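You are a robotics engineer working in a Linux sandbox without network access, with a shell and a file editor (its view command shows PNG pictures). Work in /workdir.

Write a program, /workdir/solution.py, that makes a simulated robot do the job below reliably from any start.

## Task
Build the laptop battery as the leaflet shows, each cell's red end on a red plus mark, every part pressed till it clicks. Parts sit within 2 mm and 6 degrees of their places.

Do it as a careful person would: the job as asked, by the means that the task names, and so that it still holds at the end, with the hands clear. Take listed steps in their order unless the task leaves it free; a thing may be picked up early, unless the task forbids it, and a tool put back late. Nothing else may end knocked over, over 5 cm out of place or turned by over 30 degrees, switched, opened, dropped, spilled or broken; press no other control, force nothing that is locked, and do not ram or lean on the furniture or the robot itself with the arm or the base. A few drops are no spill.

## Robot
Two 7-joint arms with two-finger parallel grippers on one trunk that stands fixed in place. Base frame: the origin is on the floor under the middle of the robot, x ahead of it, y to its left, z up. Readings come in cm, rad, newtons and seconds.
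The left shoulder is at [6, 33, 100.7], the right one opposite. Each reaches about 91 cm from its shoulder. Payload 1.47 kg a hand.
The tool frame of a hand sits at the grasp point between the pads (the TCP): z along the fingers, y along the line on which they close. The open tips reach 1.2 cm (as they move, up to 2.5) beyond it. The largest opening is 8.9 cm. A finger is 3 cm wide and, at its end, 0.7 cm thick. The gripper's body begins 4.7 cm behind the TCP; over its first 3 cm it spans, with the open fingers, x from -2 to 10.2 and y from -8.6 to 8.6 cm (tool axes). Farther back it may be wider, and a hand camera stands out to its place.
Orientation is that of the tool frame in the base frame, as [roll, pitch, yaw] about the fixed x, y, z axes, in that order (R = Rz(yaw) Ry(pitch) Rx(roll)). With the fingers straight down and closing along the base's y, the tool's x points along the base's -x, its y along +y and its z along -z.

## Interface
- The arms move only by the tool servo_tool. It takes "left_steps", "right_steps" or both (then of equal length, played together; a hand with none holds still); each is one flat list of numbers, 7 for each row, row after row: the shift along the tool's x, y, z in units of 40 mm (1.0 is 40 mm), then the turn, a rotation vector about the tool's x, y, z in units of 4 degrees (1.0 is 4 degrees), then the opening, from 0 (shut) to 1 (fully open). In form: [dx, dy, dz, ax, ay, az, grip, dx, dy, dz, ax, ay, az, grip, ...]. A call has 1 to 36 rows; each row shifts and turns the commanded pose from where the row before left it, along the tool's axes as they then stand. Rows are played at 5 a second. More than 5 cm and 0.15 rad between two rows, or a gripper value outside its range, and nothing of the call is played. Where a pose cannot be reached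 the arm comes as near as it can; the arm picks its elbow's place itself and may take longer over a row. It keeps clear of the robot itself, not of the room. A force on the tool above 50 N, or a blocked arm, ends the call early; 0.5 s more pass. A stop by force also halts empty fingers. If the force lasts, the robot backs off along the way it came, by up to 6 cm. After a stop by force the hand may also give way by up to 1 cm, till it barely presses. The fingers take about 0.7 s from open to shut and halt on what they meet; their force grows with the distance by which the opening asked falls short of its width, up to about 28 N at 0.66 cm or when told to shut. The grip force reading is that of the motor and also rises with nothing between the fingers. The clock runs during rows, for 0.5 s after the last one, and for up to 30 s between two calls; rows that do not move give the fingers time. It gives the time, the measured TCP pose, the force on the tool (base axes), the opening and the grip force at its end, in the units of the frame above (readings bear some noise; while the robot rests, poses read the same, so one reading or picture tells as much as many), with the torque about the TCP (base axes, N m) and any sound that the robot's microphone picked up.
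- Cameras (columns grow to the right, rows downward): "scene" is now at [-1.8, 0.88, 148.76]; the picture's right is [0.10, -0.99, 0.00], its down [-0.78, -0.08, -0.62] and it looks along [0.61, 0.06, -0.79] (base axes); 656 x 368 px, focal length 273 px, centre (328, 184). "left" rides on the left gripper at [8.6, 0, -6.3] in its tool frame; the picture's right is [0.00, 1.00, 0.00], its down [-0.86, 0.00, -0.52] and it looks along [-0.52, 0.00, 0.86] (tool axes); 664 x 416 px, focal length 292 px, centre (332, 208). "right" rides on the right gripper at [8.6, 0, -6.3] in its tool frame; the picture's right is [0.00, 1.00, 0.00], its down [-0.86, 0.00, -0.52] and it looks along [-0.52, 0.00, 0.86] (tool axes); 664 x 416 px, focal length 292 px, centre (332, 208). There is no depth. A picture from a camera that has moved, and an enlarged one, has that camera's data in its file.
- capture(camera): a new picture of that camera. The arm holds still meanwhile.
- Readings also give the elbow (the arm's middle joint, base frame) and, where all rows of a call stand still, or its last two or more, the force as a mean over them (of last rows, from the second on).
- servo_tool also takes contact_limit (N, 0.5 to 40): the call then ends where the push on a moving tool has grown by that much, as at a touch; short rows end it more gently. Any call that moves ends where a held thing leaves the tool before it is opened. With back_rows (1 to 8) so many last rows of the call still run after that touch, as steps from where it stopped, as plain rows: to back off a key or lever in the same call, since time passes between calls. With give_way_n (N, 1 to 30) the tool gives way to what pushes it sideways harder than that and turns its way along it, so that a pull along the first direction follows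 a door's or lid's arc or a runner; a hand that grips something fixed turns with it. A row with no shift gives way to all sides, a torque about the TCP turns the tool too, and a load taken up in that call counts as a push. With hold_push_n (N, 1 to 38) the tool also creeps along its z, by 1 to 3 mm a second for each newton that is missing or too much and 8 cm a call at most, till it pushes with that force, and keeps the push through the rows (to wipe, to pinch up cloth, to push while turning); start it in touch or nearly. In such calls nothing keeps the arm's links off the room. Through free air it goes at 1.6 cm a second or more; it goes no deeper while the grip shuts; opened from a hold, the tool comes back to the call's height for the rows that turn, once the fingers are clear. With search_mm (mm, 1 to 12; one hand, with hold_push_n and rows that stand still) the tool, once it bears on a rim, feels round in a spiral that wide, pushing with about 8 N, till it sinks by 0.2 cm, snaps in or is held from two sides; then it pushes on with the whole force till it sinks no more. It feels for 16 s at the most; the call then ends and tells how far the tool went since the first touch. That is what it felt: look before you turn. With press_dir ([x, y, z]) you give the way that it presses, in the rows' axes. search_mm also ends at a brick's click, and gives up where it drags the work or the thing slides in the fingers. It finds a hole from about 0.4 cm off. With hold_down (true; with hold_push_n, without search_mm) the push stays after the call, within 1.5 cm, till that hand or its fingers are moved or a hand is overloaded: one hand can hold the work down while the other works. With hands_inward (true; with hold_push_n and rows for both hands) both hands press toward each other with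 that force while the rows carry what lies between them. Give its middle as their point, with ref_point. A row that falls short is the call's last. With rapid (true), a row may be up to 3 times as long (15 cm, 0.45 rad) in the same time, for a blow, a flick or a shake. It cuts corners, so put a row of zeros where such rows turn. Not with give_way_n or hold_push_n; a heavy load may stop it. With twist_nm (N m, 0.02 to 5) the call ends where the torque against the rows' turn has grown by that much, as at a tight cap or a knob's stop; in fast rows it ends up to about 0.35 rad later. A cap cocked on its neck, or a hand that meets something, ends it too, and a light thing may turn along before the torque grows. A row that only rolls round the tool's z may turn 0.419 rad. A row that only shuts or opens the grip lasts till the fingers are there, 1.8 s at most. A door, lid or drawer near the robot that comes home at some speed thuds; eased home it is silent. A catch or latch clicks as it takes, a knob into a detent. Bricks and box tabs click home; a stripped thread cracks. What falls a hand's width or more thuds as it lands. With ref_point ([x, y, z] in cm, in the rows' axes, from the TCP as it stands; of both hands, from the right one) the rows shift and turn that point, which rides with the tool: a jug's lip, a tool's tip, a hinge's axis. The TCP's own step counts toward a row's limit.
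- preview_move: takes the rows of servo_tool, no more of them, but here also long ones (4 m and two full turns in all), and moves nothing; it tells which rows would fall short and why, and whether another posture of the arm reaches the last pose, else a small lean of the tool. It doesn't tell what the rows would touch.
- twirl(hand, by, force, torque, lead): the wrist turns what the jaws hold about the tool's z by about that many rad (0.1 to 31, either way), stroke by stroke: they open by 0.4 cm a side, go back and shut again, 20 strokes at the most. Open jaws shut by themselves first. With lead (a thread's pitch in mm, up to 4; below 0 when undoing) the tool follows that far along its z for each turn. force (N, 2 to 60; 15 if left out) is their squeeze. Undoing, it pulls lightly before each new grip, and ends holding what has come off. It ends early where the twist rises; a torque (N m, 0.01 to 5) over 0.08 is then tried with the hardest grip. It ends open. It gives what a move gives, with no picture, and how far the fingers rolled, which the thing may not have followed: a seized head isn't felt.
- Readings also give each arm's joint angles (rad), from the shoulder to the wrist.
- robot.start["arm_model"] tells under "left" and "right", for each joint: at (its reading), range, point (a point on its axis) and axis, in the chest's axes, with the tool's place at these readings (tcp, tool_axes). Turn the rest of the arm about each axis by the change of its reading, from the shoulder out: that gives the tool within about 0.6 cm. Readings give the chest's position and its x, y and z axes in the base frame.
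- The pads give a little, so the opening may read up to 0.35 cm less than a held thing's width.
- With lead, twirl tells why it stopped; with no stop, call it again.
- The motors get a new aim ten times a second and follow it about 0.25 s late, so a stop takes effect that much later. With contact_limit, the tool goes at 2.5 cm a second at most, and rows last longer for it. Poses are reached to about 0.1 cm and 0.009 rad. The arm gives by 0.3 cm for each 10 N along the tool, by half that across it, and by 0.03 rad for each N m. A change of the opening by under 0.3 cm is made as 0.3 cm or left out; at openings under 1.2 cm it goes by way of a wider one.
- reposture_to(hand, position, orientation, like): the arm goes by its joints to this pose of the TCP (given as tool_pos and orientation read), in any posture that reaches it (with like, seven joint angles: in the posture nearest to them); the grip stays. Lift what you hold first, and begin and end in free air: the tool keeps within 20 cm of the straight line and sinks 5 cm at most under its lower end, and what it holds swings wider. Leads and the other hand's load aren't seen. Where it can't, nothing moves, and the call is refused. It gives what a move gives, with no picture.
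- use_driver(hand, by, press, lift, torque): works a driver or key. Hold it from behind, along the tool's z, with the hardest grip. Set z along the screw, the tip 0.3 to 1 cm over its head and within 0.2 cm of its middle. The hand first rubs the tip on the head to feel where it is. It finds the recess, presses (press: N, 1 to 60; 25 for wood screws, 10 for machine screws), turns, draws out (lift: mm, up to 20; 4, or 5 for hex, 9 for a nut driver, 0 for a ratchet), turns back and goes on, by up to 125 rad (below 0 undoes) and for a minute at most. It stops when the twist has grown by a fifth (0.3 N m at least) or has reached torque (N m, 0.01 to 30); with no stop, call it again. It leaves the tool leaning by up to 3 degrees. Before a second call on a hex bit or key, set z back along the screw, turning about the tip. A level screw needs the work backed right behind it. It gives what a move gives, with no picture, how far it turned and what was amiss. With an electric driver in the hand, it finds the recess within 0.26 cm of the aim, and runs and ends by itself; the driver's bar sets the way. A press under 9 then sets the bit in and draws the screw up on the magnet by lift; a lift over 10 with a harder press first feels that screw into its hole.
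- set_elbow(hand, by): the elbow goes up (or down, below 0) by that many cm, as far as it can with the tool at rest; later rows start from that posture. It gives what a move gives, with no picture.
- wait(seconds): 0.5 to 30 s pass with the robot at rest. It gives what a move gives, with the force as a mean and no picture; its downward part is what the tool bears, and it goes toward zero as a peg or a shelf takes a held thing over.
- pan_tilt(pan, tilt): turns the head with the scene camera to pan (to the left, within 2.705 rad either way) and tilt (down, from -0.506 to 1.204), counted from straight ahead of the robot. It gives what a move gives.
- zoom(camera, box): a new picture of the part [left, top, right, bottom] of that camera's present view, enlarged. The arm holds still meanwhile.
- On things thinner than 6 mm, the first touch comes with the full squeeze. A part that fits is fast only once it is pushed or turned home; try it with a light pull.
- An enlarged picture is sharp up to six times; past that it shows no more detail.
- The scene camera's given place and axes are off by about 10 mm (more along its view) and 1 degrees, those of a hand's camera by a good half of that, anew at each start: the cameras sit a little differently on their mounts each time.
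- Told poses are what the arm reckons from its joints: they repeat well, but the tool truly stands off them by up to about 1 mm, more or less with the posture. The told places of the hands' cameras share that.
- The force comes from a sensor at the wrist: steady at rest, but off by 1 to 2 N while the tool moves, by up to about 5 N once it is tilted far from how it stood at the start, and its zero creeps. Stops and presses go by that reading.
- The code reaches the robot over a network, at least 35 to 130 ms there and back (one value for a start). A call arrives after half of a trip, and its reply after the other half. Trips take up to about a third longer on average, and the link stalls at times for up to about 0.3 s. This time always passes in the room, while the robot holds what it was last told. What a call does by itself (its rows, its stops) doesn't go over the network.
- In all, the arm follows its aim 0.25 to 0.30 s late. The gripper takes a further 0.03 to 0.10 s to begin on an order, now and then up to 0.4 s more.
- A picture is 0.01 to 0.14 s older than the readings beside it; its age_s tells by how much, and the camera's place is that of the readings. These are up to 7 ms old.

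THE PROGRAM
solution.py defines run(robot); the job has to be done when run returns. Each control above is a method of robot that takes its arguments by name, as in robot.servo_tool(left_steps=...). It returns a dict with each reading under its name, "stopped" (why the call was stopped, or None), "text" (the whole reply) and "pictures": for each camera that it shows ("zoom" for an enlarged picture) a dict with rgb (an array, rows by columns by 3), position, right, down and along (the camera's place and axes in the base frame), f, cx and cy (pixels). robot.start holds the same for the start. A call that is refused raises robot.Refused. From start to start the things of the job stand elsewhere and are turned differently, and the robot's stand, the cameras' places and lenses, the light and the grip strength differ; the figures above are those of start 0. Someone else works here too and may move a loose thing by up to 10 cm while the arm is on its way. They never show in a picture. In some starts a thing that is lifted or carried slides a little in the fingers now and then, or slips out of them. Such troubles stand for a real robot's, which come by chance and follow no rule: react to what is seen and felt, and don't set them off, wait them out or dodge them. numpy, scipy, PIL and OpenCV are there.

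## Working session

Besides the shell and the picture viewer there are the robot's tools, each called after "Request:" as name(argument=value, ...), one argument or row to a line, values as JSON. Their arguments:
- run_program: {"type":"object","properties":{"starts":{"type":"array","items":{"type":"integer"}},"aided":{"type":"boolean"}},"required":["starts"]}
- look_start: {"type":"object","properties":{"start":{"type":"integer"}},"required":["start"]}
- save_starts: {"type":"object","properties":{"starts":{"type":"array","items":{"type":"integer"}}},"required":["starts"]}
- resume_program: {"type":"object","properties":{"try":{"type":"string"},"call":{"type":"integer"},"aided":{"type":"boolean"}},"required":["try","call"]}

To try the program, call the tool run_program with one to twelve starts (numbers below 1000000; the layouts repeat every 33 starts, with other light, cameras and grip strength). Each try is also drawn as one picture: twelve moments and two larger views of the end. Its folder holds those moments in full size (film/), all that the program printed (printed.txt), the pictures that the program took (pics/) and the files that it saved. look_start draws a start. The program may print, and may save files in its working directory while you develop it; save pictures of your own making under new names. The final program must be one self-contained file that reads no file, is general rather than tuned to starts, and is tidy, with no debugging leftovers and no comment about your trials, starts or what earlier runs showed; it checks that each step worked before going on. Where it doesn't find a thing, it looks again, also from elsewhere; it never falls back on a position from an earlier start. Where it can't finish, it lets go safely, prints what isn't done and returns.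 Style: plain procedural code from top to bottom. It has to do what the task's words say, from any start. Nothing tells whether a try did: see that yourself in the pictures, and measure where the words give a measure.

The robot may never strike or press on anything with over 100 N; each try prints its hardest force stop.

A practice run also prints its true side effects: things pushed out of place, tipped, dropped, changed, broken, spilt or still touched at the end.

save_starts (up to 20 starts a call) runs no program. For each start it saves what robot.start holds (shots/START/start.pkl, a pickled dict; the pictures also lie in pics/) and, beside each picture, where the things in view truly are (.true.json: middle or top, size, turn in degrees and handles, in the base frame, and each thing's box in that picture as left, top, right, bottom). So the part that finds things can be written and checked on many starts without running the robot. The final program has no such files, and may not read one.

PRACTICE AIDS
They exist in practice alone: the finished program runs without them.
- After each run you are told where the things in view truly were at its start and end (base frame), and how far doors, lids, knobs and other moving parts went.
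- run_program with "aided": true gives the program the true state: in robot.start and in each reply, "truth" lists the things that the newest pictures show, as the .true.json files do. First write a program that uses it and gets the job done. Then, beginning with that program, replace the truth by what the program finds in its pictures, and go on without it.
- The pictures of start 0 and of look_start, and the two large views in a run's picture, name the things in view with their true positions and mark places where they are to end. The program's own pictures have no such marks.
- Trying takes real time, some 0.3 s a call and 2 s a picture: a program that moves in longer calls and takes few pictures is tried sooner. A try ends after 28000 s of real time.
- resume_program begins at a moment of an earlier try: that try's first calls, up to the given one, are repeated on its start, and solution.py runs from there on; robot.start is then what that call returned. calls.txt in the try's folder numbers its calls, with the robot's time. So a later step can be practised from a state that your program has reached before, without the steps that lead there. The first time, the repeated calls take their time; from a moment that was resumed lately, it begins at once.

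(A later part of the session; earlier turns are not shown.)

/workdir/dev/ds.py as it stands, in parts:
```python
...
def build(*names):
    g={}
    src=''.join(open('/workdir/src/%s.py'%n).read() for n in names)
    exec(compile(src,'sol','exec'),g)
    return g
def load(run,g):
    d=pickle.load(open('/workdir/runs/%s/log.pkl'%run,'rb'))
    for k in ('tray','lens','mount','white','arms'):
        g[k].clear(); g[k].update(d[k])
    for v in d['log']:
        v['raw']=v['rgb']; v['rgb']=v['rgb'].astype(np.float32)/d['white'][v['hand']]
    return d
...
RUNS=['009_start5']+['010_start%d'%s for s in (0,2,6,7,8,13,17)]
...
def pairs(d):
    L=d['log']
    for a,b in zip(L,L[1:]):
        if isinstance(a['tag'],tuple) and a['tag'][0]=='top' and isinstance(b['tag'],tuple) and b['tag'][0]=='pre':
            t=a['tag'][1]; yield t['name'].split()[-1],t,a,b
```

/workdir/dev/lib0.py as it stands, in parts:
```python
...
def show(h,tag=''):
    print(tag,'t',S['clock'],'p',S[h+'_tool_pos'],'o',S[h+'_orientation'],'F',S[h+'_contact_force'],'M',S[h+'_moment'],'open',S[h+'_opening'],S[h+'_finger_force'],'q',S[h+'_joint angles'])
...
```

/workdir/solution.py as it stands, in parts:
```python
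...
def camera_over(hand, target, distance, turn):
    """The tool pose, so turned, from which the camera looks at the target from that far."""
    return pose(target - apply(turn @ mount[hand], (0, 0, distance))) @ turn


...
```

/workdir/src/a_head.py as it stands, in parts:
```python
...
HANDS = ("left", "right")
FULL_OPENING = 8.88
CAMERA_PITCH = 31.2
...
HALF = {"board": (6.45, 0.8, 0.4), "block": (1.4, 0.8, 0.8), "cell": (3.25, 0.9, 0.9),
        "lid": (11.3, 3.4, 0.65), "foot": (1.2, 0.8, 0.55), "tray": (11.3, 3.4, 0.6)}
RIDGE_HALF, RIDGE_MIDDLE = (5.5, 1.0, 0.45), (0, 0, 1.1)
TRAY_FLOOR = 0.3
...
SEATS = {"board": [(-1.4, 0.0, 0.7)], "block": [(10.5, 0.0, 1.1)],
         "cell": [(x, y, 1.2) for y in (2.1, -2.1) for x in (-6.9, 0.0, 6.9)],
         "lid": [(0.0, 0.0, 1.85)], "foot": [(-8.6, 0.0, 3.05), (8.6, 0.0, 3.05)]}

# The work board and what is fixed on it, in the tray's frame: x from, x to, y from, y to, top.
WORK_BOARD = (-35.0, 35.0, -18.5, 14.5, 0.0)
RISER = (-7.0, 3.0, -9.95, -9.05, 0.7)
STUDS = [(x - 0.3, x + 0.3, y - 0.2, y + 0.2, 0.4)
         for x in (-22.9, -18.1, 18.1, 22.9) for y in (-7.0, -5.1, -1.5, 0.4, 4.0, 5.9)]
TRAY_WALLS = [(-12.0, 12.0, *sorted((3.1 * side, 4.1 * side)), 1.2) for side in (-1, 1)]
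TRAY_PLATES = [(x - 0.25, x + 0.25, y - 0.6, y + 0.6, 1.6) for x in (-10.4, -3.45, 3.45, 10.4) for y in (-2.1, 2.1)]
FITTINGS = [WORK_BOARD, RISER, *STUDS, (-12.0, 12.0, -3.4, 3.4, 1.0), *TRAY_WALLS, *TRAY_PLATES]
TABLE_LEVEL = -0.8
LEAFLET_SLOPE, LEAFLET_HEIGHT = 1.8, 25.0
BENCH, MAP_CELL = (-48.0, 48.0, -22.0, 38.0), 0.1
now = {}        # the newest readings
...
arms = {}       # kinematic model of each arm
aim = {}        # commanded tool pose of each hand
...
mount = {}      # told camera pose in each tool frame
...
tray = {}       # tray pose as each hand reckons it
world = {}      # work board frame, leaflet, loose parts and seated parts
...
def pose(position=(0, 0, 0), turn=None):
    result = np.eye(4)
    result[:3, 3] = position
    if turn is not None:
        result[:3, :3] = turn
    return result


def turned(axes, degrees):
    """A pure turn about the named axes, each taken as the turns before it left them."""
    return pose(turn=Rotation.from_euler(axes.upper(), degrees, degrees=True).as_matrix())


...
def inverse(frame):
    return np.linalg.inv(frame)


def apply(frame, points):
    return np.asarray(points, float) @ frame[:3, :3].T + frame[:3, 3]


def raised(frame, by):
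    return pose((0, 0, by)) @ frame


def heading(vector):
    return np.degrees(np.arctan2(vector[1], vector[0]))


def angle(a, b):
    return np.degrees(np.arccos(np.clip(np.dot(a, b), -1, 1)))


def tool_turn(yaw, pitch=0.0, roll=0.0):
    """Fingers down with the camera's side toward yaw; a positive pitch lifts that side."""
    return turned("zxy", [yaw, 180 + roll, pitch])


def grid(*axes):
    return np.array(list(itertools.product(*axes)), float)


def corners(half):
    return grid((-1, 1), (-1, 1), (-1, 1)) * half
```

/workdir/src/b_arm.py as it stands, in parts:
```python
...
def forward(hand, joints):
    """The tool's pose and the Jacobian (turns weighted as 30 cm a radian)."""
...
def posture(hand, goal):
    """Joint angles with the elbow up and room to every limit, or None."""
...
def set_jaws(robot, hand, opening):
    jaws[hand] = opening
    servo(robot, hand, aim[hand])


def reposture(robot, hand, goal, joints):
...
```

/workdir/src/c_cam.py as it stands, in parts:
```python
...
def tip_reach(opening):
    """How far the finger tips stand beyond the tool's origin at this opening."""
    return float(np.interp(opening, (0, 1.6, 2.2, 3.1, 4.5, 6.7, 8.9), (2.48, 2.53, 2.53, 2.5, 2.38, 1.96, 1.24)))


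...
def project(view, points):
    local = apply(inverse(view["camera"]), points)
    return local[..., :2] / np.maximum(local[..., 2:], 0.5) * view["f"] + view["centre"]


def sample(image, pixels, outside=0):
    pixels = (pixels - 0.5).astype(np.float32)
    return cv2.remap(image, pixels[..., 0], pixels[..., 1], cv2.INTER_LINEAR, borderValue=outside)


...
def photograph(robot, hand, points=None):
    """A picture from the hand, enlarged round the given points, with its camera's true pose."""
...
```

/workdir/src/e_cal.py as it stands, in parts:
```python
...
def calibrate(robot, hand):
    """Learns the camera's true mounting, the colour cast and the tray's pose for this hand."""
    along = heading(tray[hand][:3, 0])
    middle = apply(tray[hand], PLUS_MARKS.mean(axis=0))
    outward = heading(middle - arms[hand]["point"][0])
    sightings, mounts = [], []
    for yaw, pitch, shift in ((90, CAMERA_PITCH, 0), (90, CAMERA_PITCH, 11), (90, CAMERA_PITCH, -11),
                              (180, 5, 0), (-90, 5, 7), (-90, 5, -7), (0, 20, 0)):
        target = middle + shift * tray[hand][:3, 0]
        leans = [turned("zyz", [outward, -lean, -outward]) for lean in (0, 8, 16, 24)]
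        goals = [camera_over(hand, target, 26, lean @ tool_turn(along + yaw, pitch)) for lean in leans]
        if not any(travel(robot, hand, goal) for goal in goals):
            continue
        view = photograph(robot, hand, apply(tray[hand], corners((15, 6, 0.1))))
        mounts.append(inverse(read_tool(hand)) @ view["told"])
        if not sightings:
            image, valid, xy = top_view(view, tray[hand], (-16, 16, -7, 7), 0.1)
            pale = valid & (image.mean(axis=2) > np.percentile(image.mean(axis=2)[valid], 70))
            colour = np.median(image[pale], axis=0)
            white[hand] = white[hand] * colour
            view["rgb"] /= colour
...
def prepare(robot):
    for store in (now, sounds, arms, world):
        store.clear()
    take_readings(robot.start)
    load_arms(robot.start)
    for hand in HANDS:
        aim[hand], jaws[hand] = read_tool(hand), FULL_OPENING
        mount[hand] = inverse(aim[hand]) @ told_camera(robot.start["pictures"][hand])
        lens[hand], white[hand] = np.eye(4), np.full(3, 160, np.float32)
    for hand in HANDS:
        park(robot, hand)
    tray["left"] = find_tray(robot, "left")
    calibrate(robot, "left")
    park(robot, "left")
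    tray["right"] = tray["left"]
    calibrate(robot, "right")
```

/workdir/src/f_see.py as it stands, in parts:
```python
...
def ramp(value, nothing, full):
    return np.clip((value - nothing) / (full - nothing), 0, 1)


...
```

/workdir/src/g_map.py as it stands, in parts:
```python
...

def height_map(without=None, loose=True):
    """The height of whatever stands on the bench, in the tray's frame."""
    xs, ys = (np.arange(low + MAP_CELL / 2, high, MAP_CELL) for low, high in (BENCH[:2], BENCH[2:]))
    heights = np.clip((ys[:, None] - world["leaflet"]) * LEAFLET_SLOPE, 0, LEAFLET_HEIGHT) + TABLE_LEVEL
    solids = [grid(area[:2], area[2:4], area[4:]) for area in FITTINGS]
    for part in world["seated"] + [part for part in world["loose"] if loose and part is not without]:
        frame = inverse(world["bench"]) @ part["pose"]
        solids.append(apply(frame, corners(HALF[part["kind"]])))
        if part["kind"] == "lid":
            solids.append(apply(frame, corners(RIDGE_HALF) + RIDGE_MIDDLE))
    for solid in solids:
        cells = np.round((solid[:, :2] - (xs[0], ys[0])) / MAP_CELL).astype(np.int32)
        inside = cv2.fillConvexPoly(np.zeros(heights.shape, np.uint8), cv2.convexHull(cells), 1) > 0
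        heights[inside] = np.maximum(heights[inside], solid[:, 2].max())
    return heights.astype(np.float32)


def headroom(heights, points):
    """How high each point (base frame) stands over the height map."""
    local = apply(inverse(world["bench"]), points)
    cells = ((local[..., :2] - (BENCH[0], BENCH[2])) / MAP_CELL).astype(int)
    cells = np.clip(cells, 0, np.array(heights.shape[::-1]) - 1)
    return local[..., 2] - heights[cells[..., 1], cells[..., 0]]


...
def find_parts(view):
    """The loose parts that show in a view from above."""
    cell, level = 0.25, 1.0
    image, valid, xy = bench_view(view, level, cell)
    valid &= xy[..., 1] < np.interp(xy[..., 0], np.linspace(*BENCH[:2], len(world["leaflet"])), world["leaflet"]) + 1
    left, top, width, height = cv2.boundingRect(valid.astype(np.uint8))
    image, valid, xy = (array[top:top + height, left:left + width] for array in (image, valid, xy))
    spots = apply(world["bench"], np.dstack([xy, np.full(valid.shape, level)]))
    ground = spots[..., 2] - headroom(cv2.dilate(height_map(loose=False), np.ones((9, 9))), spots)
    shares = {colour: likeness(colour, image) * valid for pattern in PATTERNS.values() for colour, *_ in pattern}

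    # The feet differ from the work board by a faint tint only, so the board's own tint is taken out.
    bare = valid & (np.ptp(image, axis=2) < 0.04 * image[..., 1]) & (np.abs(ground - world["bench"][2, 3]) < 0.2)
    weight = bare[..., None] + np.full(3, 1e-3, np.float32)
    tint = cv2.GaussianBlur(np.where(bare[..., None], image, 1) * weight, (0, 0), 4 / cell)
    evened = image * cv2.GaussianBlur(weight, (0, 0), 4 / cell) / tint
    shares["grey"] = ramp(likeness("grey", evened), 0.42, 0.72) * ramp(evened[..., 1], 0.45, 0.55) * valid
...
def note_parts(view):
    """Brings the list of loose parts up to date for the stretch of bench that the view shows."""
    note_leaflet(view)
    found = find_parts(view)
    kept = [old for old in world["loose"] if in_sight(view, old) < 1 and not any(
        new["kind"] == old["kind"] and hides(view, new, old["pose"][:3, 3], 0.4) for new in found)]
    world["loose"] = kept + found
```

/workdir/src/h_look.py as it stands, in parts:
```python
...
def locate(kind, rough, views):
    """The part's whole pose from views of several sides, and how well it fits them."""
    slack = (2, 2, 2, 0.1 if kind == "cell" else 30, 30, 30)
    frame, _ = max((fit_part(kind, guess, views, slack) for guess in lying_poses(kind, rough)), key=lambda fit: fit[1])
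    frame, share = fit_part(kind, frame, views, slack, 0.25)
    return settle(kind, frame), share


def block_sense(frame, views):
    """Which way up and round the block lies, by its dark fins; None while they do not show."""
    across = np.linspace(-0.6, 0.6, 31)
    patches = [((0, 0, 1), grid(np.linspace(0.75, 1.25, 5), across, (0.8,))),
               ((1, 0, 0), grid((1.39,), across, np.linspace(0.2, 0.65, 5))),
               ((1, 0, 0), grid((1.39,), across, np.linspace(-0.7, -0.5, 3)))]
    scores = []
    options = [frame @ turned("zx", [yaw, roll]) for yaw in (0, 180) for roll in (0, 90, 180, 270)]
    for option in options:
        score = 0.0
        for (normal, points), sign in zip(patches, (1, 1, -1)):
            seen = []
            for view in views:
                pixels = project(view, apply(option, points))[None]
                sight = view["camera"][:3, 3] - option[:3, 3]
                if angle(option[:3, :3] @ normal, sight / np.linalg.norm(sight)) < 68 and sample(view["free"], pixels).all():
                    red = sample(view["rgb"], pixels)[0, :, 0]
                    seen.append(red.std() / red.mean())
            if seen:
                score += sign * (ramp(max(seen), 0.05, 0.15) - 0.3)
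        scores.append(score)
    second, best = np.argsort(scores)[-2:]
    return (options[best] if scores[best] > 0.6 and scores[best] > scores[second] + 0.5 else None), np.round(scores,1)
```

```bash
cd /workdir; cat > src/d_travel.py <<'EOF'
def finger_points(opening, width=None):
    """Points on the fingers (tool frame), with the stretch that they cross in closing to the width."""
    tip, gap = tip_reach(opening), opening / 2
    inner = gap if width is None else width / 2 + 0.1
    finger = np.vstack([grid(np.linspace(-1.6, 1.6, 9), (inner, gap, gap + 0.33, gap + 0.65), (tip,)),
                        grid((-1.6, 1.6), (gap, gap + 0.65), tip - np.array([0.5, 1.0, 2.0, 3.0])),
                        grid(np.linspace(-1.0, 1.0, 5), (gap + 1.0, gap + 1.3), (tip - 0.9,))])
    return np.vstack([finger, finger * (1, -1, 1)])


def body_points(opening):
    """Points a little outside the finger links, the gripper's body, the camera and the wrist."""
    tip, gap = tip_reach(opening), opening / 2
    return np.vstack([grid((-2.0, 2.0), (-gap - 2.0, gap + 2.0), (tip - 3.7,)),
                      grid((-2.3, 2.3), (-gap - 6.2, gap + 6.2), (tip - 6.5,)),
                      grid((-2.5, 2.0, 6.5, 10.8), (-4.5, -1.5, 1.5, 4.5), (-4.2,)),
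                      grid((-4.5, 11.2), (-5.0, 0.0, 5.0), (-9.0, -13.0)),
                      grid((-6.0, 0.0, 6.0), (-6.0, 0.0, 6.0), (-18.0, -24.0))])


def cargo_points(kind, held):
    steps = [np.linspace(-half, half, int(2 * half) + 2) for half in HALF[kind]]
    return apply(held, grid(steps[0], steps[1], steps[2][[0, -1]]))


def travel(robot, hand, goal, cargo=np.zeros((0, 3))):
    """Goes by the joints to the goal, on a way that keeps the hand and its load off everything."""
    joints = posture(hand, goal)
    if joints is None:
        return False
    if "bench" not in world:
        return reposture(robot, hand, goal, joints)
    heights = cv2.dilate(height_map(), np.ones((11, 11)))
    points = np.vstack([finger_points(now[hand + "_opening"]), body_points(now[hand + "_opening"]), cargo])
    start = aim[hand]
    needed = min(0.8, headroom(heights, apply(start, points)).min() - 0.2)
    if headroom(heights, apply(goal, points)).min() < 0.3:
        return False
    routes = [[], [pose(goal[:3, 3], start[:3, :3])]]
    for shift in ((0, 0, 3), (-6, 0, 3), (-6, 0, 9), (-14, 0, 6), (-14, 0, 14)):
        routes += [[pose(shift) @ start], [pose(shift) @ goal], [pose(shift) @ start, pose(shift) @ goal]]
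    for route in routes:
        stops = [np.array(now[hand + "_joint angles"]), *(posture(hand, stop) for stop in route), joints]
        if any(stop is None for stop in stops):
            continue
        way = np.vstack([np.linspace(a, b, int(np.abs(a - b).max() / 0.05) + 2) for a, b in zip(stops, stops[1:])])
        if all(headroom(heights, apply(forward(hand, angles)[0], points)).min() > min(needed, 0.3) for angles in way):
            return all(reposture(robot, hand, stop, angles) for stop, angles in zip(route + [goal], stops[1:]))
    return False


def park(robot, hand):
    side = 1 if hand == "left" else -1
    goal = pose(arms[hand]["point"][0] + (30, 2 * side, -2)) @ tool_turn(0)
    if np.linalg.norm(aim[hand] - goal) > 0.01 and not travel(robot, hand, goal):
        raise RuntimeError(f"the {hand} arm cannot be drawn back")


def take_over(robot, hand):
    """Draws the other arm back, so that this one has the bench to itself."""
    park(robot, HANDS[1 - HANDS.index(hand)])
    world["hand"] = hand


def span(hand, point):
    return np.linalg.norm((point - arms[hand]["point"][0])[:2])


def look_down(robot, hand, target, height, yaws):
    """Brings the camera straight over the target, with the first yaw that the arm can take."""
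    for pitch in (CAMERA_PITCH, 18.0):
        for yaw in yaws:
            turn = tool_turn(yaw, pitch)
            if travel(robot, hand, pose(target + (0, 0, height) - apply(turn, mount[hand][:3, 3])) @ turn):
                return True
    return False


def look_from(robot, hand, target, distance, yaws, pitch=0.0):
    """Points the camera at the target from one of these sides, leaning the hand to reach."""
    outward = heading(target - arms[hand]["point"][0])
    for lean in (0, 8, 16, 24, 32):
        for yaw in yaws:
            turn = turned("zyz", [outward, -lean, -outward]) @ tool_turn(yaw, pitch)
            if travel(robot, hand, pose(target - apply(turn @ mount[hand], (0, 0, distance))) @ turn):
                return True
    return False


EOF
python3 - <<'EOF'
s=open('src/e_cal.py').read()
s=s.replace('''        target = middle + shift * tray[hand][:3, 0]
        leans = [turned("zyz", [outward, -lean, -outward]) for lean in (0, 8, 16, 24)]
        goals = [camera_over(hand, target, 26, lean @ tool_turn(along + yaw, pitch)) for lean in leans]
        if not any(travel(robot, hand, goal) for goal in goals):
''','''        if not look_from(robot, hand, middle + shift * tray[hand][:3, 0], 26, [along + yaw], pitch):
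''').replace('''    outward = heading(middle - arms[hand]["point"][0])
''','')
s=s.replace('''    calibrate(robot, "right")
''','''    calibrate(robot, "right")
    strips = round((BENCH[1] - BENCH[0]) / MAP_CELL)
    world.update(bench=tray["right"], hand="right", leaflet=np.full(strips, BENCH[3]), loose=[], seated=[])
''')
open('src/e_cal.py','w').write(s)
s=open('src/h_look.py').read()
s=s[:s.index('def block_sense')]+'''def block_sense(frame, views):
    """Which way up and round the block lies, by its dark fins; None while they do not show."""
    across = np.linspace(-0.6, 0.6, 31)
    patches = [(1, (0, 0, 1), grid(np.linspace(0.75, 1.25, 12), across, (0.8,)).reshape(12, 31, 3)),
               (1, (1, 0, 0), grid((1.39,), across, np.linspace(0.3, 0.7, 12)).reshape(31, 12, 3).swapaxes(0, 1)),
               (-1, (1, 0, 0), grid((1.39,), across, np.linspace(-0.72, -0.5, 12)).reshape(31, 12, 3).swapaxes(0, 1))]
    options = [frame @ turned("zx", [yaw, roll]) for yaw in (0, 180) for roll in (0, 90, 180, 270)]
    scores = np.zeros(len(options))
    for number, option in enumerate(options):
        for sign, normal, points in patches:
            ripples = []
            for view in views:
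                pixels, sight = project(view, apply(option, points)), view["camera"][:3, 3] - option[:3, 3]
                facing = angle(option[:3, :3] @ normal, sight / np.linalg.norm(sight)) < 68
                if facing and sample(view["free"], pixels).all():
                    profile = sample(view["rgb"], pixels)[..., 0].mean(axis=0)
                    ripples.append(np.abs(profile[2:] - profile[:-2]).mean() / profile.mean())
            if ripples:
                scores[number] += sign * (ramp(max(ripples), 0.05, 0.15) - 0.3)
    second, best = np.argsort(scores)[-2:]
    return options[best] if scores[best] > max(0.6, scores[second] + 0.5) else None


def picture_of(robot, hand, kind, frame, margin):
    return photograph(robot, hand, apply(frame, corners(np.array(HALF[kind]) + (margin, margin, 0))))


def survey(robot, wide=False):
    """Looks the whole bench over; a wide survey also looks from other places."""
    for hand in sorted(HANDS, key=lambda hand: hand != world["hand"]):
        take_over(robot, hand)
        set_jaws(robot, hand, FULL_OPENING)
        side = np.sign(apply(inverse(world["bench"]), arms[hand]["point"][0])[0])
        for x, y in ((32, -5), (30, 14), (6, 14), (6, -6), (10, -18)) if wide else ((19, 6), (19, -14)):
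            if look_down(robot, hand, apply(world["bench"], (side * x, y, 0)), 32, (0, 20, -20, 180)):
                note_parts(photograph(robot, hand))


def examine(robot, hand, part):
    """Finds the part afresh from above, then measures it from two or three sides.
    Gives its new entry in the list of loose parts, or None if it is not there."""
    kind, middle = part["kind"], part["pose"][:3, 3]
    distance = 26 if kind == "lid" else 20
    outward = heading(middle - arms[hand]["point"][0])
    along = heading(part["pose"][:3, 0])
    yaws = [outward + turn for turn in (0, 45, -45, 90, -90, 135, -135)]
    if kind in ("lid", "board"):
        yaws = sorted((along + 90, along - 90), key=lambda yaw: -np.cos(np.radians(yaw - outward))) + yaws
    take_over(robot, hand)
    set_jaws(robot, hand, FULL_OPENING)
    if not look_down(robot, hand, middle, distance, yaws):
        return None
    note_parts(photograph(robot, hand))
    near = [other for other in world["loose"]
            if other["kind"] == kind and np.linalg.norm((other["pose"][:3, 3] - middle)[:2]) < 3]
    if not near:
        return None
    part = min(near, key=lambda other: np.linalg.norm(other["pose"][:3, 3] - middle))
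    rough, along = part["pose"], heading(part["pose"][:3, 0])
    views = [picture_of(robot, hand, kind, rough, 2.5)]
    for sides in [(90, -90, 0, 180)] + [(0, 180, 45, -135)] * (kind in ("block", "foot")):
        if look_from(robot, hand, rough[:3, 3], distance, along + np.array(sides[:2])) or \\
                look_from(robot, hand, rough[:3, 3], distance, along + np.array(sides[2:])):
            views.append(picture_of(robot, hand, kind, rough, 2.5))
    frame, share = locate(kind, rough, views)
    if share < 0.5:
        return None
    if kind == "block":
        sensed = block_sense(frame, views)
        for side in (180, 0, -90, 90):
            if sensed is None and look_from(robot, hand, frame[:3, 3], distance, [heading(frame[:3, 0]) + side], -12):
                views.append(picture_of(robot, hand, kind, frame, 2.0))
                sensed = block_sense(frame, views)
        if sensed is None:
            return None
        frame = sensed
    part["pose"] = frame
    return part


'''
open('src/h_look.py','w').write(s)
s=open('src/a_head.py').read()
a=s.index('TRAY_WALLS ='); b=s.index('TABLE_LEVEL =')
s=s[:a]+'''TRAY_WALLS = [(-12.0, 12.0, 3.1, 4.1, 1.2), (-12.0, 12.0, -4.1, -3.1, 1.2), (-12.0, -11.0, -3.4, 3.4, 1.2)]
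TRAY_POSTS = [(x - 0.3, x + 0.3, y - 0.15, y + 0.15, 1.2) for x in (-9.3, -4.55, -2.4, 2.4, 4.55, 9.3) for y in (-1, 1)]
TRAY_PLATES = [(x - 0.2, x + 0.2, y - 0.6, y + 0.6, 1.6) for x in (-10.4, -3.45, 3.45, 10.4) for y in (-2.1, 2.1)]
FITTINGS = [WORK_BOARD, RISER, *STUDS, (-11.3, 11.3, -3.4, 3.4, TRAY_FLOOR), *TRAY_WALLS, *TRAY_POSTS, *TRAY_PLATES]
'''+s[b:]
s=s.replace('''# The work board and''','''# Where the fingers may be on a part that goes into its seat: lowest corner, least and most x.
SEAT_GRIP = {"board": (-0.25, 1.4, 1.4), "block": (0.27, -0.5, 0.5), "cell": (-0.32, -1.0, 1.0),
             "lid": (0.8, -4.0, 4.0), "foot": (-0.1, -0.5, 0.5)}
# How high over its seat a part rests before it is pressed.
PROUD = {"board": 0.12, "block": 0.12, "cell": 0.6, "lid": 0.12, "foot": 0.12}
HOVER = 3.0

# The work board and''',1)
open('src/a_head.py','w').write(s)
s=open('src/g_map.py').read()
a=s.index('def height_map'); b=s.index('def headroom')
s=s[:a]+'''def height_map(without=None, loose=True):
    """The height of whatever stands on the bench, in the tray's frame."""
    ys = np.arange(BENCH[2] + MAP_CELL / 2, BENCH[3], MAP_CELL)
    heights = np.clip((ys[:, None] - world["leaflet"]) * LEAFLET_SLOPE, 0, LEAFLET_HEIGHT) + TABLE_LEVEL
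    solids = [grid(area[:2], area[2:4], area[4:]) for area in FITTINGS]
    for part in world["seated"] + [part for part in world["loose"] if loose and part is not without]:
        frame = inverse(world["bench"]) @ part["pose"]
        solids.append(apply(frame, corners(HALF[part["kind"]])))
        if part["kind"] == "lid":
            solids.append(apply(frame, corners(RIDGE_HALF) + RIDGE_MIDDLE))
    tops = np.full(heights.shape, TABLE_LEVEL, np.float32)
    for solid in sorted(solids, key=lambda solid: solid[:, 2].max()):
        cells = ((solid[:, :2] - (BENCH[0], BENCH[2])) / MAP_CELL).astype(np.int32)
        cv2.fillConvexPoly(tops, cv2.convexHull(cells), solid[:, 2].max())
    return np.maximum(heights, tops).astype(np.float32)


def widened(heights, margin):
    size = 2 * round(margin / MAP_CELL) + 1
    return cv2.dilate(heights, cv2.getStructuringElement(cv2.MORPH_ELLIPSE, (size, size)))


'''+s[b:]
s=s.replace("cv2.dilate(height_map(loose=False), np.ones((9, 9)))","widened(height_map(loose=False), 0.4)")
open('src/g_map.py','w').write(s)
s=open('src/d_travel.py').read()
s=s.replace("cv2.dilate(height_map(), np.ones((11, 11)))","widened(height_map(), 0.5)")
open('src/d_travel.py','w').write(s)
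EOF
cat > src/i_plan.py <<'EOF'
# ---------------------------------------------------------------- choosing a grasp

def within_reach(hand, *goals):
    return all(posture(hand, goal) is not None for goal in goals)


def seating_poses(kind, seat, held, leeway=0.0):
    """The tool poses that put the held part into the seat with the fingers clear of the tray."""
    in_part = inverse(held)
    width = 2 * np.abs(in_part[:3, 1]) @ (RIDGE_HALF if kind == "lid" else HALF[kind])
    tips = apply(in_part, grid((-1.6, 1.6), (0,), (tip_reach(width),)))
    lowest, least, most = SEAT_GRIP[kind]
    crosswise = abs(in_part[1, 1]) > 0.9 or kind in ("block", "foot") and abs(in_part[0, 1]) > 0.9
    if (not crosswise or in_part[2, 2] > -0.87 or tips[:, 2].min() < lowest - 0.05 - leeway / 2
            or not least - 0.1 - leeway < tips[:, 0].mean() < most + 0.1 + leeway):
        return []
    return [seat @ turned("z", yaw) @ in_part for yaw in ((0, 180) if kind == "foot" else (0,))]


def resting_pitches(kind, held, width):
    """The tool pitches at which the held part can be set down, with their costs, best first.
    A part that does not end upright will have to be rolled over again."""
    options = []
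    for pitch in range(-20, 60, 5):
        tool = tool_turn(0, pitch)
        up = (tool @ held)[2, :3]
        if kind == "cell":
            up = np.array([up[0], 0.0, np.hypot(up[1], up[2])])
        residual = np.degrees(np.arccos(min(np.abs(up).max(), 1.0)))
        rolls = 0 if up[2] > 0.7 or kind == "foot" and up[2] < -0.7 else 2 if up[2] < -0.7 else 1
        drop = bottom(kind, tool @ held) - apply(tool, grid((-1.6, 1.6), (0,), (tip_reach(width),)))[:, 2].min()
        if residual < (30 if kind in ("block", "foot") else 12) and drop < 0.15:
            options.append((5 * rolls + 0.08 * residual + 0.01 * abs(pitch) + 5 * max(drop + 0.1, 0), pitch))
    return sorted(options)


def bottom(kind, frame):
    """The height of the part's lowest point."""
    if kind == "cell":
        return frame[2, 3] - abs(frame[2, 0]) * HALF[kind][0] - np.hypot(*frame[2, 1:3]) * HALF[kind][1]
    return frame[2, 3] - np.abs(frame[2, :3]) @ HALF[kind]


def grip_frames(kind, frame):
    """The pairs of faces that the fingers can take: a frame with y across them and z
    upward, the half sizes in that frame, and whether they are a cell's round sides."""
    middle, half = {"lid": (RIDGE_MIDDLE, RIDGE_HALF), "board": ((0, 0, 0), (3.0, 0.8, 0.4))}.get(kind, ((0, 0, 0), HALF[kind]))
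    axes = np.vstack([np.eye(3), -np.eye(3)])
    for across in axes[[1, 4]] if kind in ("lid", "board") else axes:
        up = max((axis for axis in axes if axis @ across == 0), key=lambda axis: frame[2, :3] @ axis)
        if abs(frame[2, :3] @ across) < 0.62:
            turn = np.stack([np.cross(across, up), across, up], axis=1)
            yield frame @ pose(middle, turn), np.abs(turn.T) @ half, kind == "cell" and across[0] == 0


def grasp_options(part):
    """Every grasp that takes enough of the part and clears its surroundings, cheapest first:
    (cost, tool pose, opening, width, the part's pose in the tool's frame once gripped)."""
    kind = part["kind"]
    heights = height_map(without=part)
    tight, roomy = widened(heights, 0.1), widened(heights, 0.4)
    lowest = SEAT_GRIP[kind][0] - (RIDGE_MIDDLE[2] if kind == "lid" else 0)
    shifts = {"lid": (0, 1.8, 3.7), "board": (0, 0.7, 1.4, 2.1), "cell": (0, 0.9, 1.8)}.get(kind, (0, 0.5, 1.0))
    pitches = (0, 7, 14, 21, 28) + (45, 55) * (kind in ("block", "foot"))
    options = []
    for frame, half, round_sides in grip_frames(kind, part["pose"]):
        width = 2 * half[1]
        rolls = (0, 7, 14, 20) if round_sides else (0, 3, 6) if kind == "lid" else (0, 6)
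        face = (grid(np.linspace(-half[0], half[0], 27), (0,), np.linspace(-0.24, 0, 5)) if round_sides else
                grid(np.linspace(-half[0], half[0], 27), (half[1],), np.linspace(-half[2], half[2], 9)))
        face_area = 2 * half[0] * (0.53 if round_sides else 2 * half[2])
        choices = grid(np.unique(np.outer(pitches, (1, -1))), np.unique(np.outer(rolls, (1, -1))),
                       np.unique(np.outer(shifts, (1, -1))), lowest + np.array([-0.75, -0.45, -0.2, 0, 0.15, 0.35]))
        pitch, roll, shift, low = choices.T
        turns = Rotation.from_euler("XY", np.c_[180 + roll, pitch], degrees=True).as_matrix()
        for gap, gap_cost in ((0.6, 0.0), (0.3, 0.4)):
            opening = width + 2 * gap
            fingers = np.einsum("nij,pj->npi", turns, finger_points(opening, width))
            depth = (low - fingers[..., 2].min(axis=1)) / turns[:, 2, 2]
            origins = np.outer(shift, (1, 0, 0)) + depth[:, None] * turns[:, :, 2]
            areas = []
            for side in (1, -1):
                on_pad = np.einsum("nji,npj->npi", turns, face * (1, side, 1) - origins[:, None])
                covered = ramp(np.abs(on_pad[..., 0]), 1.65, 1.45) * ramp(on_pad[..., 2] - tip_reach(width), -0.05, -0.15)
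                areas.append(covered.mean(axis=1) * face_area)
            area = np.min(areas, axis=0)
            fingers = apply(frame, fingers + origins[:, None])
            body = apply(frame, np.einsum("nij,pj->npi", turns, body_points(opening)) + origins[:, None])
            allowed = (area > 0.5) & (headroom(tight, fingers).min(axis=1) > 0.08) & (headroom(roomy, body).min(axis=1) > 0)
            cost = (gap_cost + 0.025 * np.abs(pitch) + (0.04 if round_sides else 0.2) * np.abs(roll) + 0.2 * np.abs(shift)
                    + 3 * np.maximum(1.1 - area, 0) + 0.3 * np.abs(low - lowest) + 0.3 * (width > 2.2)
                    + 1.5 * ramp(headroom(roomy, fingers).min(axis=1), 0.14, 0.0))
            for k in np.flatnonzero(allowed):
                square = pose((shift[k], 0, 0)) @ tool_turn(0, pitch[k]) @ pose((0, 0, depth[k]))
                options.append((cost[k], frame @ pose(origins[k], turns[k]), opening, width,
                                inverse(frame @ square) @ part["pose"]))
    return sorted(options, key=lambda option: option[0])


def backed_off(tool, by):
    """The tool moved as nearly upward as it can with the part staying between the fingers."""
    way = np.array([0.0, 0.0, 1.0]) - tool[2, 1] * tool[:3, 1]
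    return pose(by * way / np.linalg.norm(way)) @ tool


def plan_grasp(part, seat):
    """The cheapest grasp and hand, preferring those from which the part can go straight
    into its seat: (hand, tool pose, opening, width, held pose), or None."""
    kind, best, least = part["kind"], None, np.inf
    for cost, tool, opening, width, held in grasp_options(part):
        if cost >= least:
            break
        for hand in HANDS:
            own = cost + 0.2 * (hand != world["hand"])
            if own >= least or np.linalg.norm(apply(tool, (0, 0, -24.7)) - arms[hand]["point"][0]) > 73:
                continue
            goals = seating_poses(kind, tray[hand] @ pose(seat), held)
            direct = any(within_reach(hand, goal, raised(goal, HOVER)) for goal in goals)
            if not direct and own + RELAY_COST < least:
                own += RELAY_COST + min([option[0] for option in resting_pitches(kind, held, width)] + [np.inf])
            elif not direct:
                continue
            if own < least and within_reach(hand, tool, backed_off(tool, APPROACH)):
                best, least = (hand, tool, opening, width, held), own
    return best


def resting_places(hand, kind, held, width):
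    """Tool poses that lay the held part on a free stretch of the work board, best first."""
    heights = height_map()
    flat = np.abs(heights) < 0.01
    room = -cv2.distanceTransform(flat.astype(np.uint8), cv2.DIST_L2, 5) * MAP_CELL
    heights = widened(heights, 0.4)
    hand_points = np.vstack([finger_points(width + 1.2, width)[::3] + (0, 0, -0.3), body_points(width + 1.2)])
    spots = apply(world["bench"], grid(np.arange(-30, 31, 1.5), np.arange(-16, 13, 1.0), (0,)))
    remote = np.array([max(span(either, spot) for either in HANDS) for spot in spots])
    options = []
    for cost, pitch in resting_pitches(kind, held, width)[:3]:
        for yaw in range(0, 360, 30):
            turn = tool_turn(yaw, pitch)
            tool = pose(-(turn @ held)[:3, 3] * (1, 1, 0) - (0, 0, bottom(kind, turn @ held))) @ turn
            outline_points = apply(tool, cargo_points(kind, held)) * (1, 1, 0)
            free = headroom(room, spots[:, None] + outline_points).min(axis=1)
            fits = headroom(heights, spots[:, None] + apply(tool, hand_points)).min(axis=1) > 0
            costs = cost + 0.15 * np.maximum(remote - 62, 0) + np.maximum(2.6 - free, 0) + 0.1 * abs(np.sin(np.radians(2 * yaw)))
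            costs += 0.01 * np.linalg.norm(spots - world["bench"][:3, 3], axis=1)
            order = [k for k in np.argsort(costs) if fits[k] and free[k] > 0.5]
            options += [(costs[k], pose(spots[k]) @ tool) for k in order[:40:4]]
    for _, tool in sorted(options, key=lambda option: option[0]):
        if within_reach(hand, tool, raised(tool, HOVER + 0.5)):
            yield tool


EOF
sed -i 's/^HOVER = 3.0/HOVER, APPROACH, RELAY_COST = 3.0, 5.0, 3.0/' src/a_head.py
cat > /tmp/plan1.py <<'EOF'
import sys,time; sys.path.insert(0,'/workdir/dev')
from ds import *
g=build('a_head','b_arm','c_cam','d_travel','f_see','g_map','h_look','i_plan'); globals().update({k:v for k,v in g.items() if not k.startswith('__')})
for r in RUNS:
    d=load(r,g)
    world.update(bench=tray['left'],leaflet=np.full(960,99.),loose=[],seated=[],hand='left')
    for v in [v for v in d['log'] if v['tag']=='survey']: note_parts(v)
    for k,t,a,b in pairs(d):
        p=min([p for p in world['loose'] if p['kind']==k],key=lambda p:np.linalg.norm(p['pose'][:3,3]-t['centre']))
        if k!='foot' or t['tilt']: p['pose'],s=locate(k,p['pose'],[a,b])
        if k=='block':
            G=block_sense(p['pose'],[a,b]); print('   sense',None if G is None else (round(angle(G[:3,2],(0,0,1))),round(heading(G[:3,0])-t['yaw'])),t['tilt'])
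            if G is not None: p['pose']=G
    out=[]
    for kind in SEATS:
        for i,p in enumerate([p for p in world['loose'] if p['kind']==kind]):
            t0=time.time(); seat=SEATS[kind][i]; pl=plan_grasp(p,seat)
            if pl is None: out.append('%s NONE %s'%(kind,np.round(p['pose'][:3,3]))); continue
            hand,tool,op,w,held=pl
            direct=any(within_reach(hand,x) for x in seating_poses(kind,tray[hand]@pose(seat),held))
            ip=inverse(held); tip=apply(ip,(0,0,tip_reach(w)))
            s='%s %s %s w%.1f gap%.1f lean%d roll%d tip(%.1f %.2f) %.1fs'%(kind,hand[0],'D' if direct else 'relay',w,(op-w)/2,angle(-tool[:3,2],(0,0,1)),np.degrees(np.arcsin(tool[2,1])),tip[0],tip[2],time.time()-t0)
            if not direct:
                t0=time.time(); q=next(resting_places(hand,kind,held,w),None)
                s+=' -> %s'%('NONE' if q is None else '%s tilt %d lean %d %.1fs'%(np.round((inverse(world['bench'])@q@held)[:3,3],1),angle((q@held)[:3,2],(0,0,1)),angle(-q[:3,2],(0,0,1)),time.time()-t0))
            if not(direct and 'lean0 roll0' in s and 'gap0.6' in s and w<2.1) or kind in('lid',): out.append(s)
    print(r); print('\n'.join('   '+o for o in out))
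EOF
python3 /tmp/plan1.py
```

```text
   sense (90, 0) 90
009_start5
   block l relay w2.8 gap0.6 lean14 roll-5 tip(-0.0 0.46) 2.3s -> [  1.5 -14.    1. ] tilt 21 lean 55 0.5s
   cell r D w1.8 gap0.6 lean7 roll0 tip(-0.0 -0.15) 1.1s
   lid r D w2.0 gap0.6 lean15 roll-5 tip(1.8 1.18) 1.2s
   foot r D w1.6 gap0.6 lean7 roll0 tip(-0.5 0.08) 0.7s
   foot l D w2.4 gap0.3 lean14 roll0 tip(0.0 0.27) 0.9s
   sense (5, 0) 0
010_start0
   block r D w1.6 gap0.6 lean4 roll-1 tip(-0.0 0.25) 0.7s
   lid l D w2.0 gap0.6 lean6 roll0 tip(0.0 0.96) 0.5s
   sense (1, 0) 0
010_start2
   block r D w1.6 gap0.6 lean1 roll0 tip(-0.0 0.25) 0.7s
   cell l D w1.8 gap0.6 lean7 roll7 tip(0.0 -0.29) 0.6s
   lid r D w2.0 gap0.6 lean6 roll0 tip(-0.0 0.96) 0.5s
   sense (3, 0) 0
010_start6
   block r D w1.6 gap0.6 lean3 roll0 tip(0.0 0.25) 1.1s
   cell l relay w6.5 gap0.6 lean21 roll0 tip(0.0 -0.09) 0.9s -> [-13.5 -14.    0.9] tilt 21 lean 0 0.6s
   lid r D w2.0 gap0.6 lean6 roll0 tip(-0.0 0.96) 0.9s
   foot NONE [56. -9. 75.]
   sense (3, 0) 0
010_start7
   board l D w1.6 gap0.6 lean1 roll-1 tip(1.4 -0.27) 0.6s
   block r D w1.6 gap0.6 lean2 roll0 tip(0.0 0.25) 1.1s
   cell r D w1.8 gap0.6 lean7 roll0 tip(-0.0 -0.15) 1.5s
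   cell l D w1.8 gap0.6 lean7 roll0 tip(0.0 -0.15) 1.3s
   lid r D w2.0 gap0.6 lean10 roll-7 tip(1.8 0.99) 1.8s
   foot l D w1.6 gap0.3 lean30 roll-27 tip(0.0 0.09) 1.0s
   foot l D w1.6 gap0.6 lean14 roll0 tip(-0.1 0.27) 1.3s
   sense (22, 0) 23
010_start8
   board l D w1.6 gap0.6 lean1 roll-1 tip(1.4 -0.27) 0.6s
   block r D w1.6 gap0.6 lean22 roll-8 tip(0.0 0.25) 1.1s
   lid r D w2.0 gap0.6 lean2 roll2 tip(0.0 0.76) 0.7s
   foot l D w1.6 gap0.6 lean6 roll0 tip(-0.0 0.08) 1.2s
   sense (31, 0) 30
010_start13
   board l D w1.6 gap0.6 lean1 roll-1 tip(1.4 -0.27) 0.6s
   block l D w1.6 gap0.6 lean31 roll12 tip(-0.0 0.25) 1.1s
   cell l D w1.8 gap0.3 lean15 roll13 tip(0.0 -0.14) 1.2s
   cell r relay w1.8 gap0.6 lean0 roll0 tip(0.0 -0.35) 1.2s -> [  9.  -10.    0.9] tilt 0 lean 0 0.6s
   cell r relay w1.8 gap0.6 lean6 roll0 tip(-0.9 -0.35) 1.2s -> [  9. -10.   1.] tilt 1 lean 4 0.5s
   lid l D w2.0 gap0.6 lean9 roll-6 tip(0.0 0.99) 1.0s
   foot l D w1.6 gap0.3 lean0 roll0 tip(-0.0 -0.10) 0.7s
   sense (1, 1) 0
010_start17
   block r D w1.6 gap0.6 lean1 roll0 tip(0.0 0.25) 0.9s
   lid l D w2.0 gap0.6 lean1 roll1 tip(-0.0 0.76) 0.5s
   foot l D w1.6 gap0.6 lean27 roll-1 tip(0.0 -0.12) 0.7s
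```

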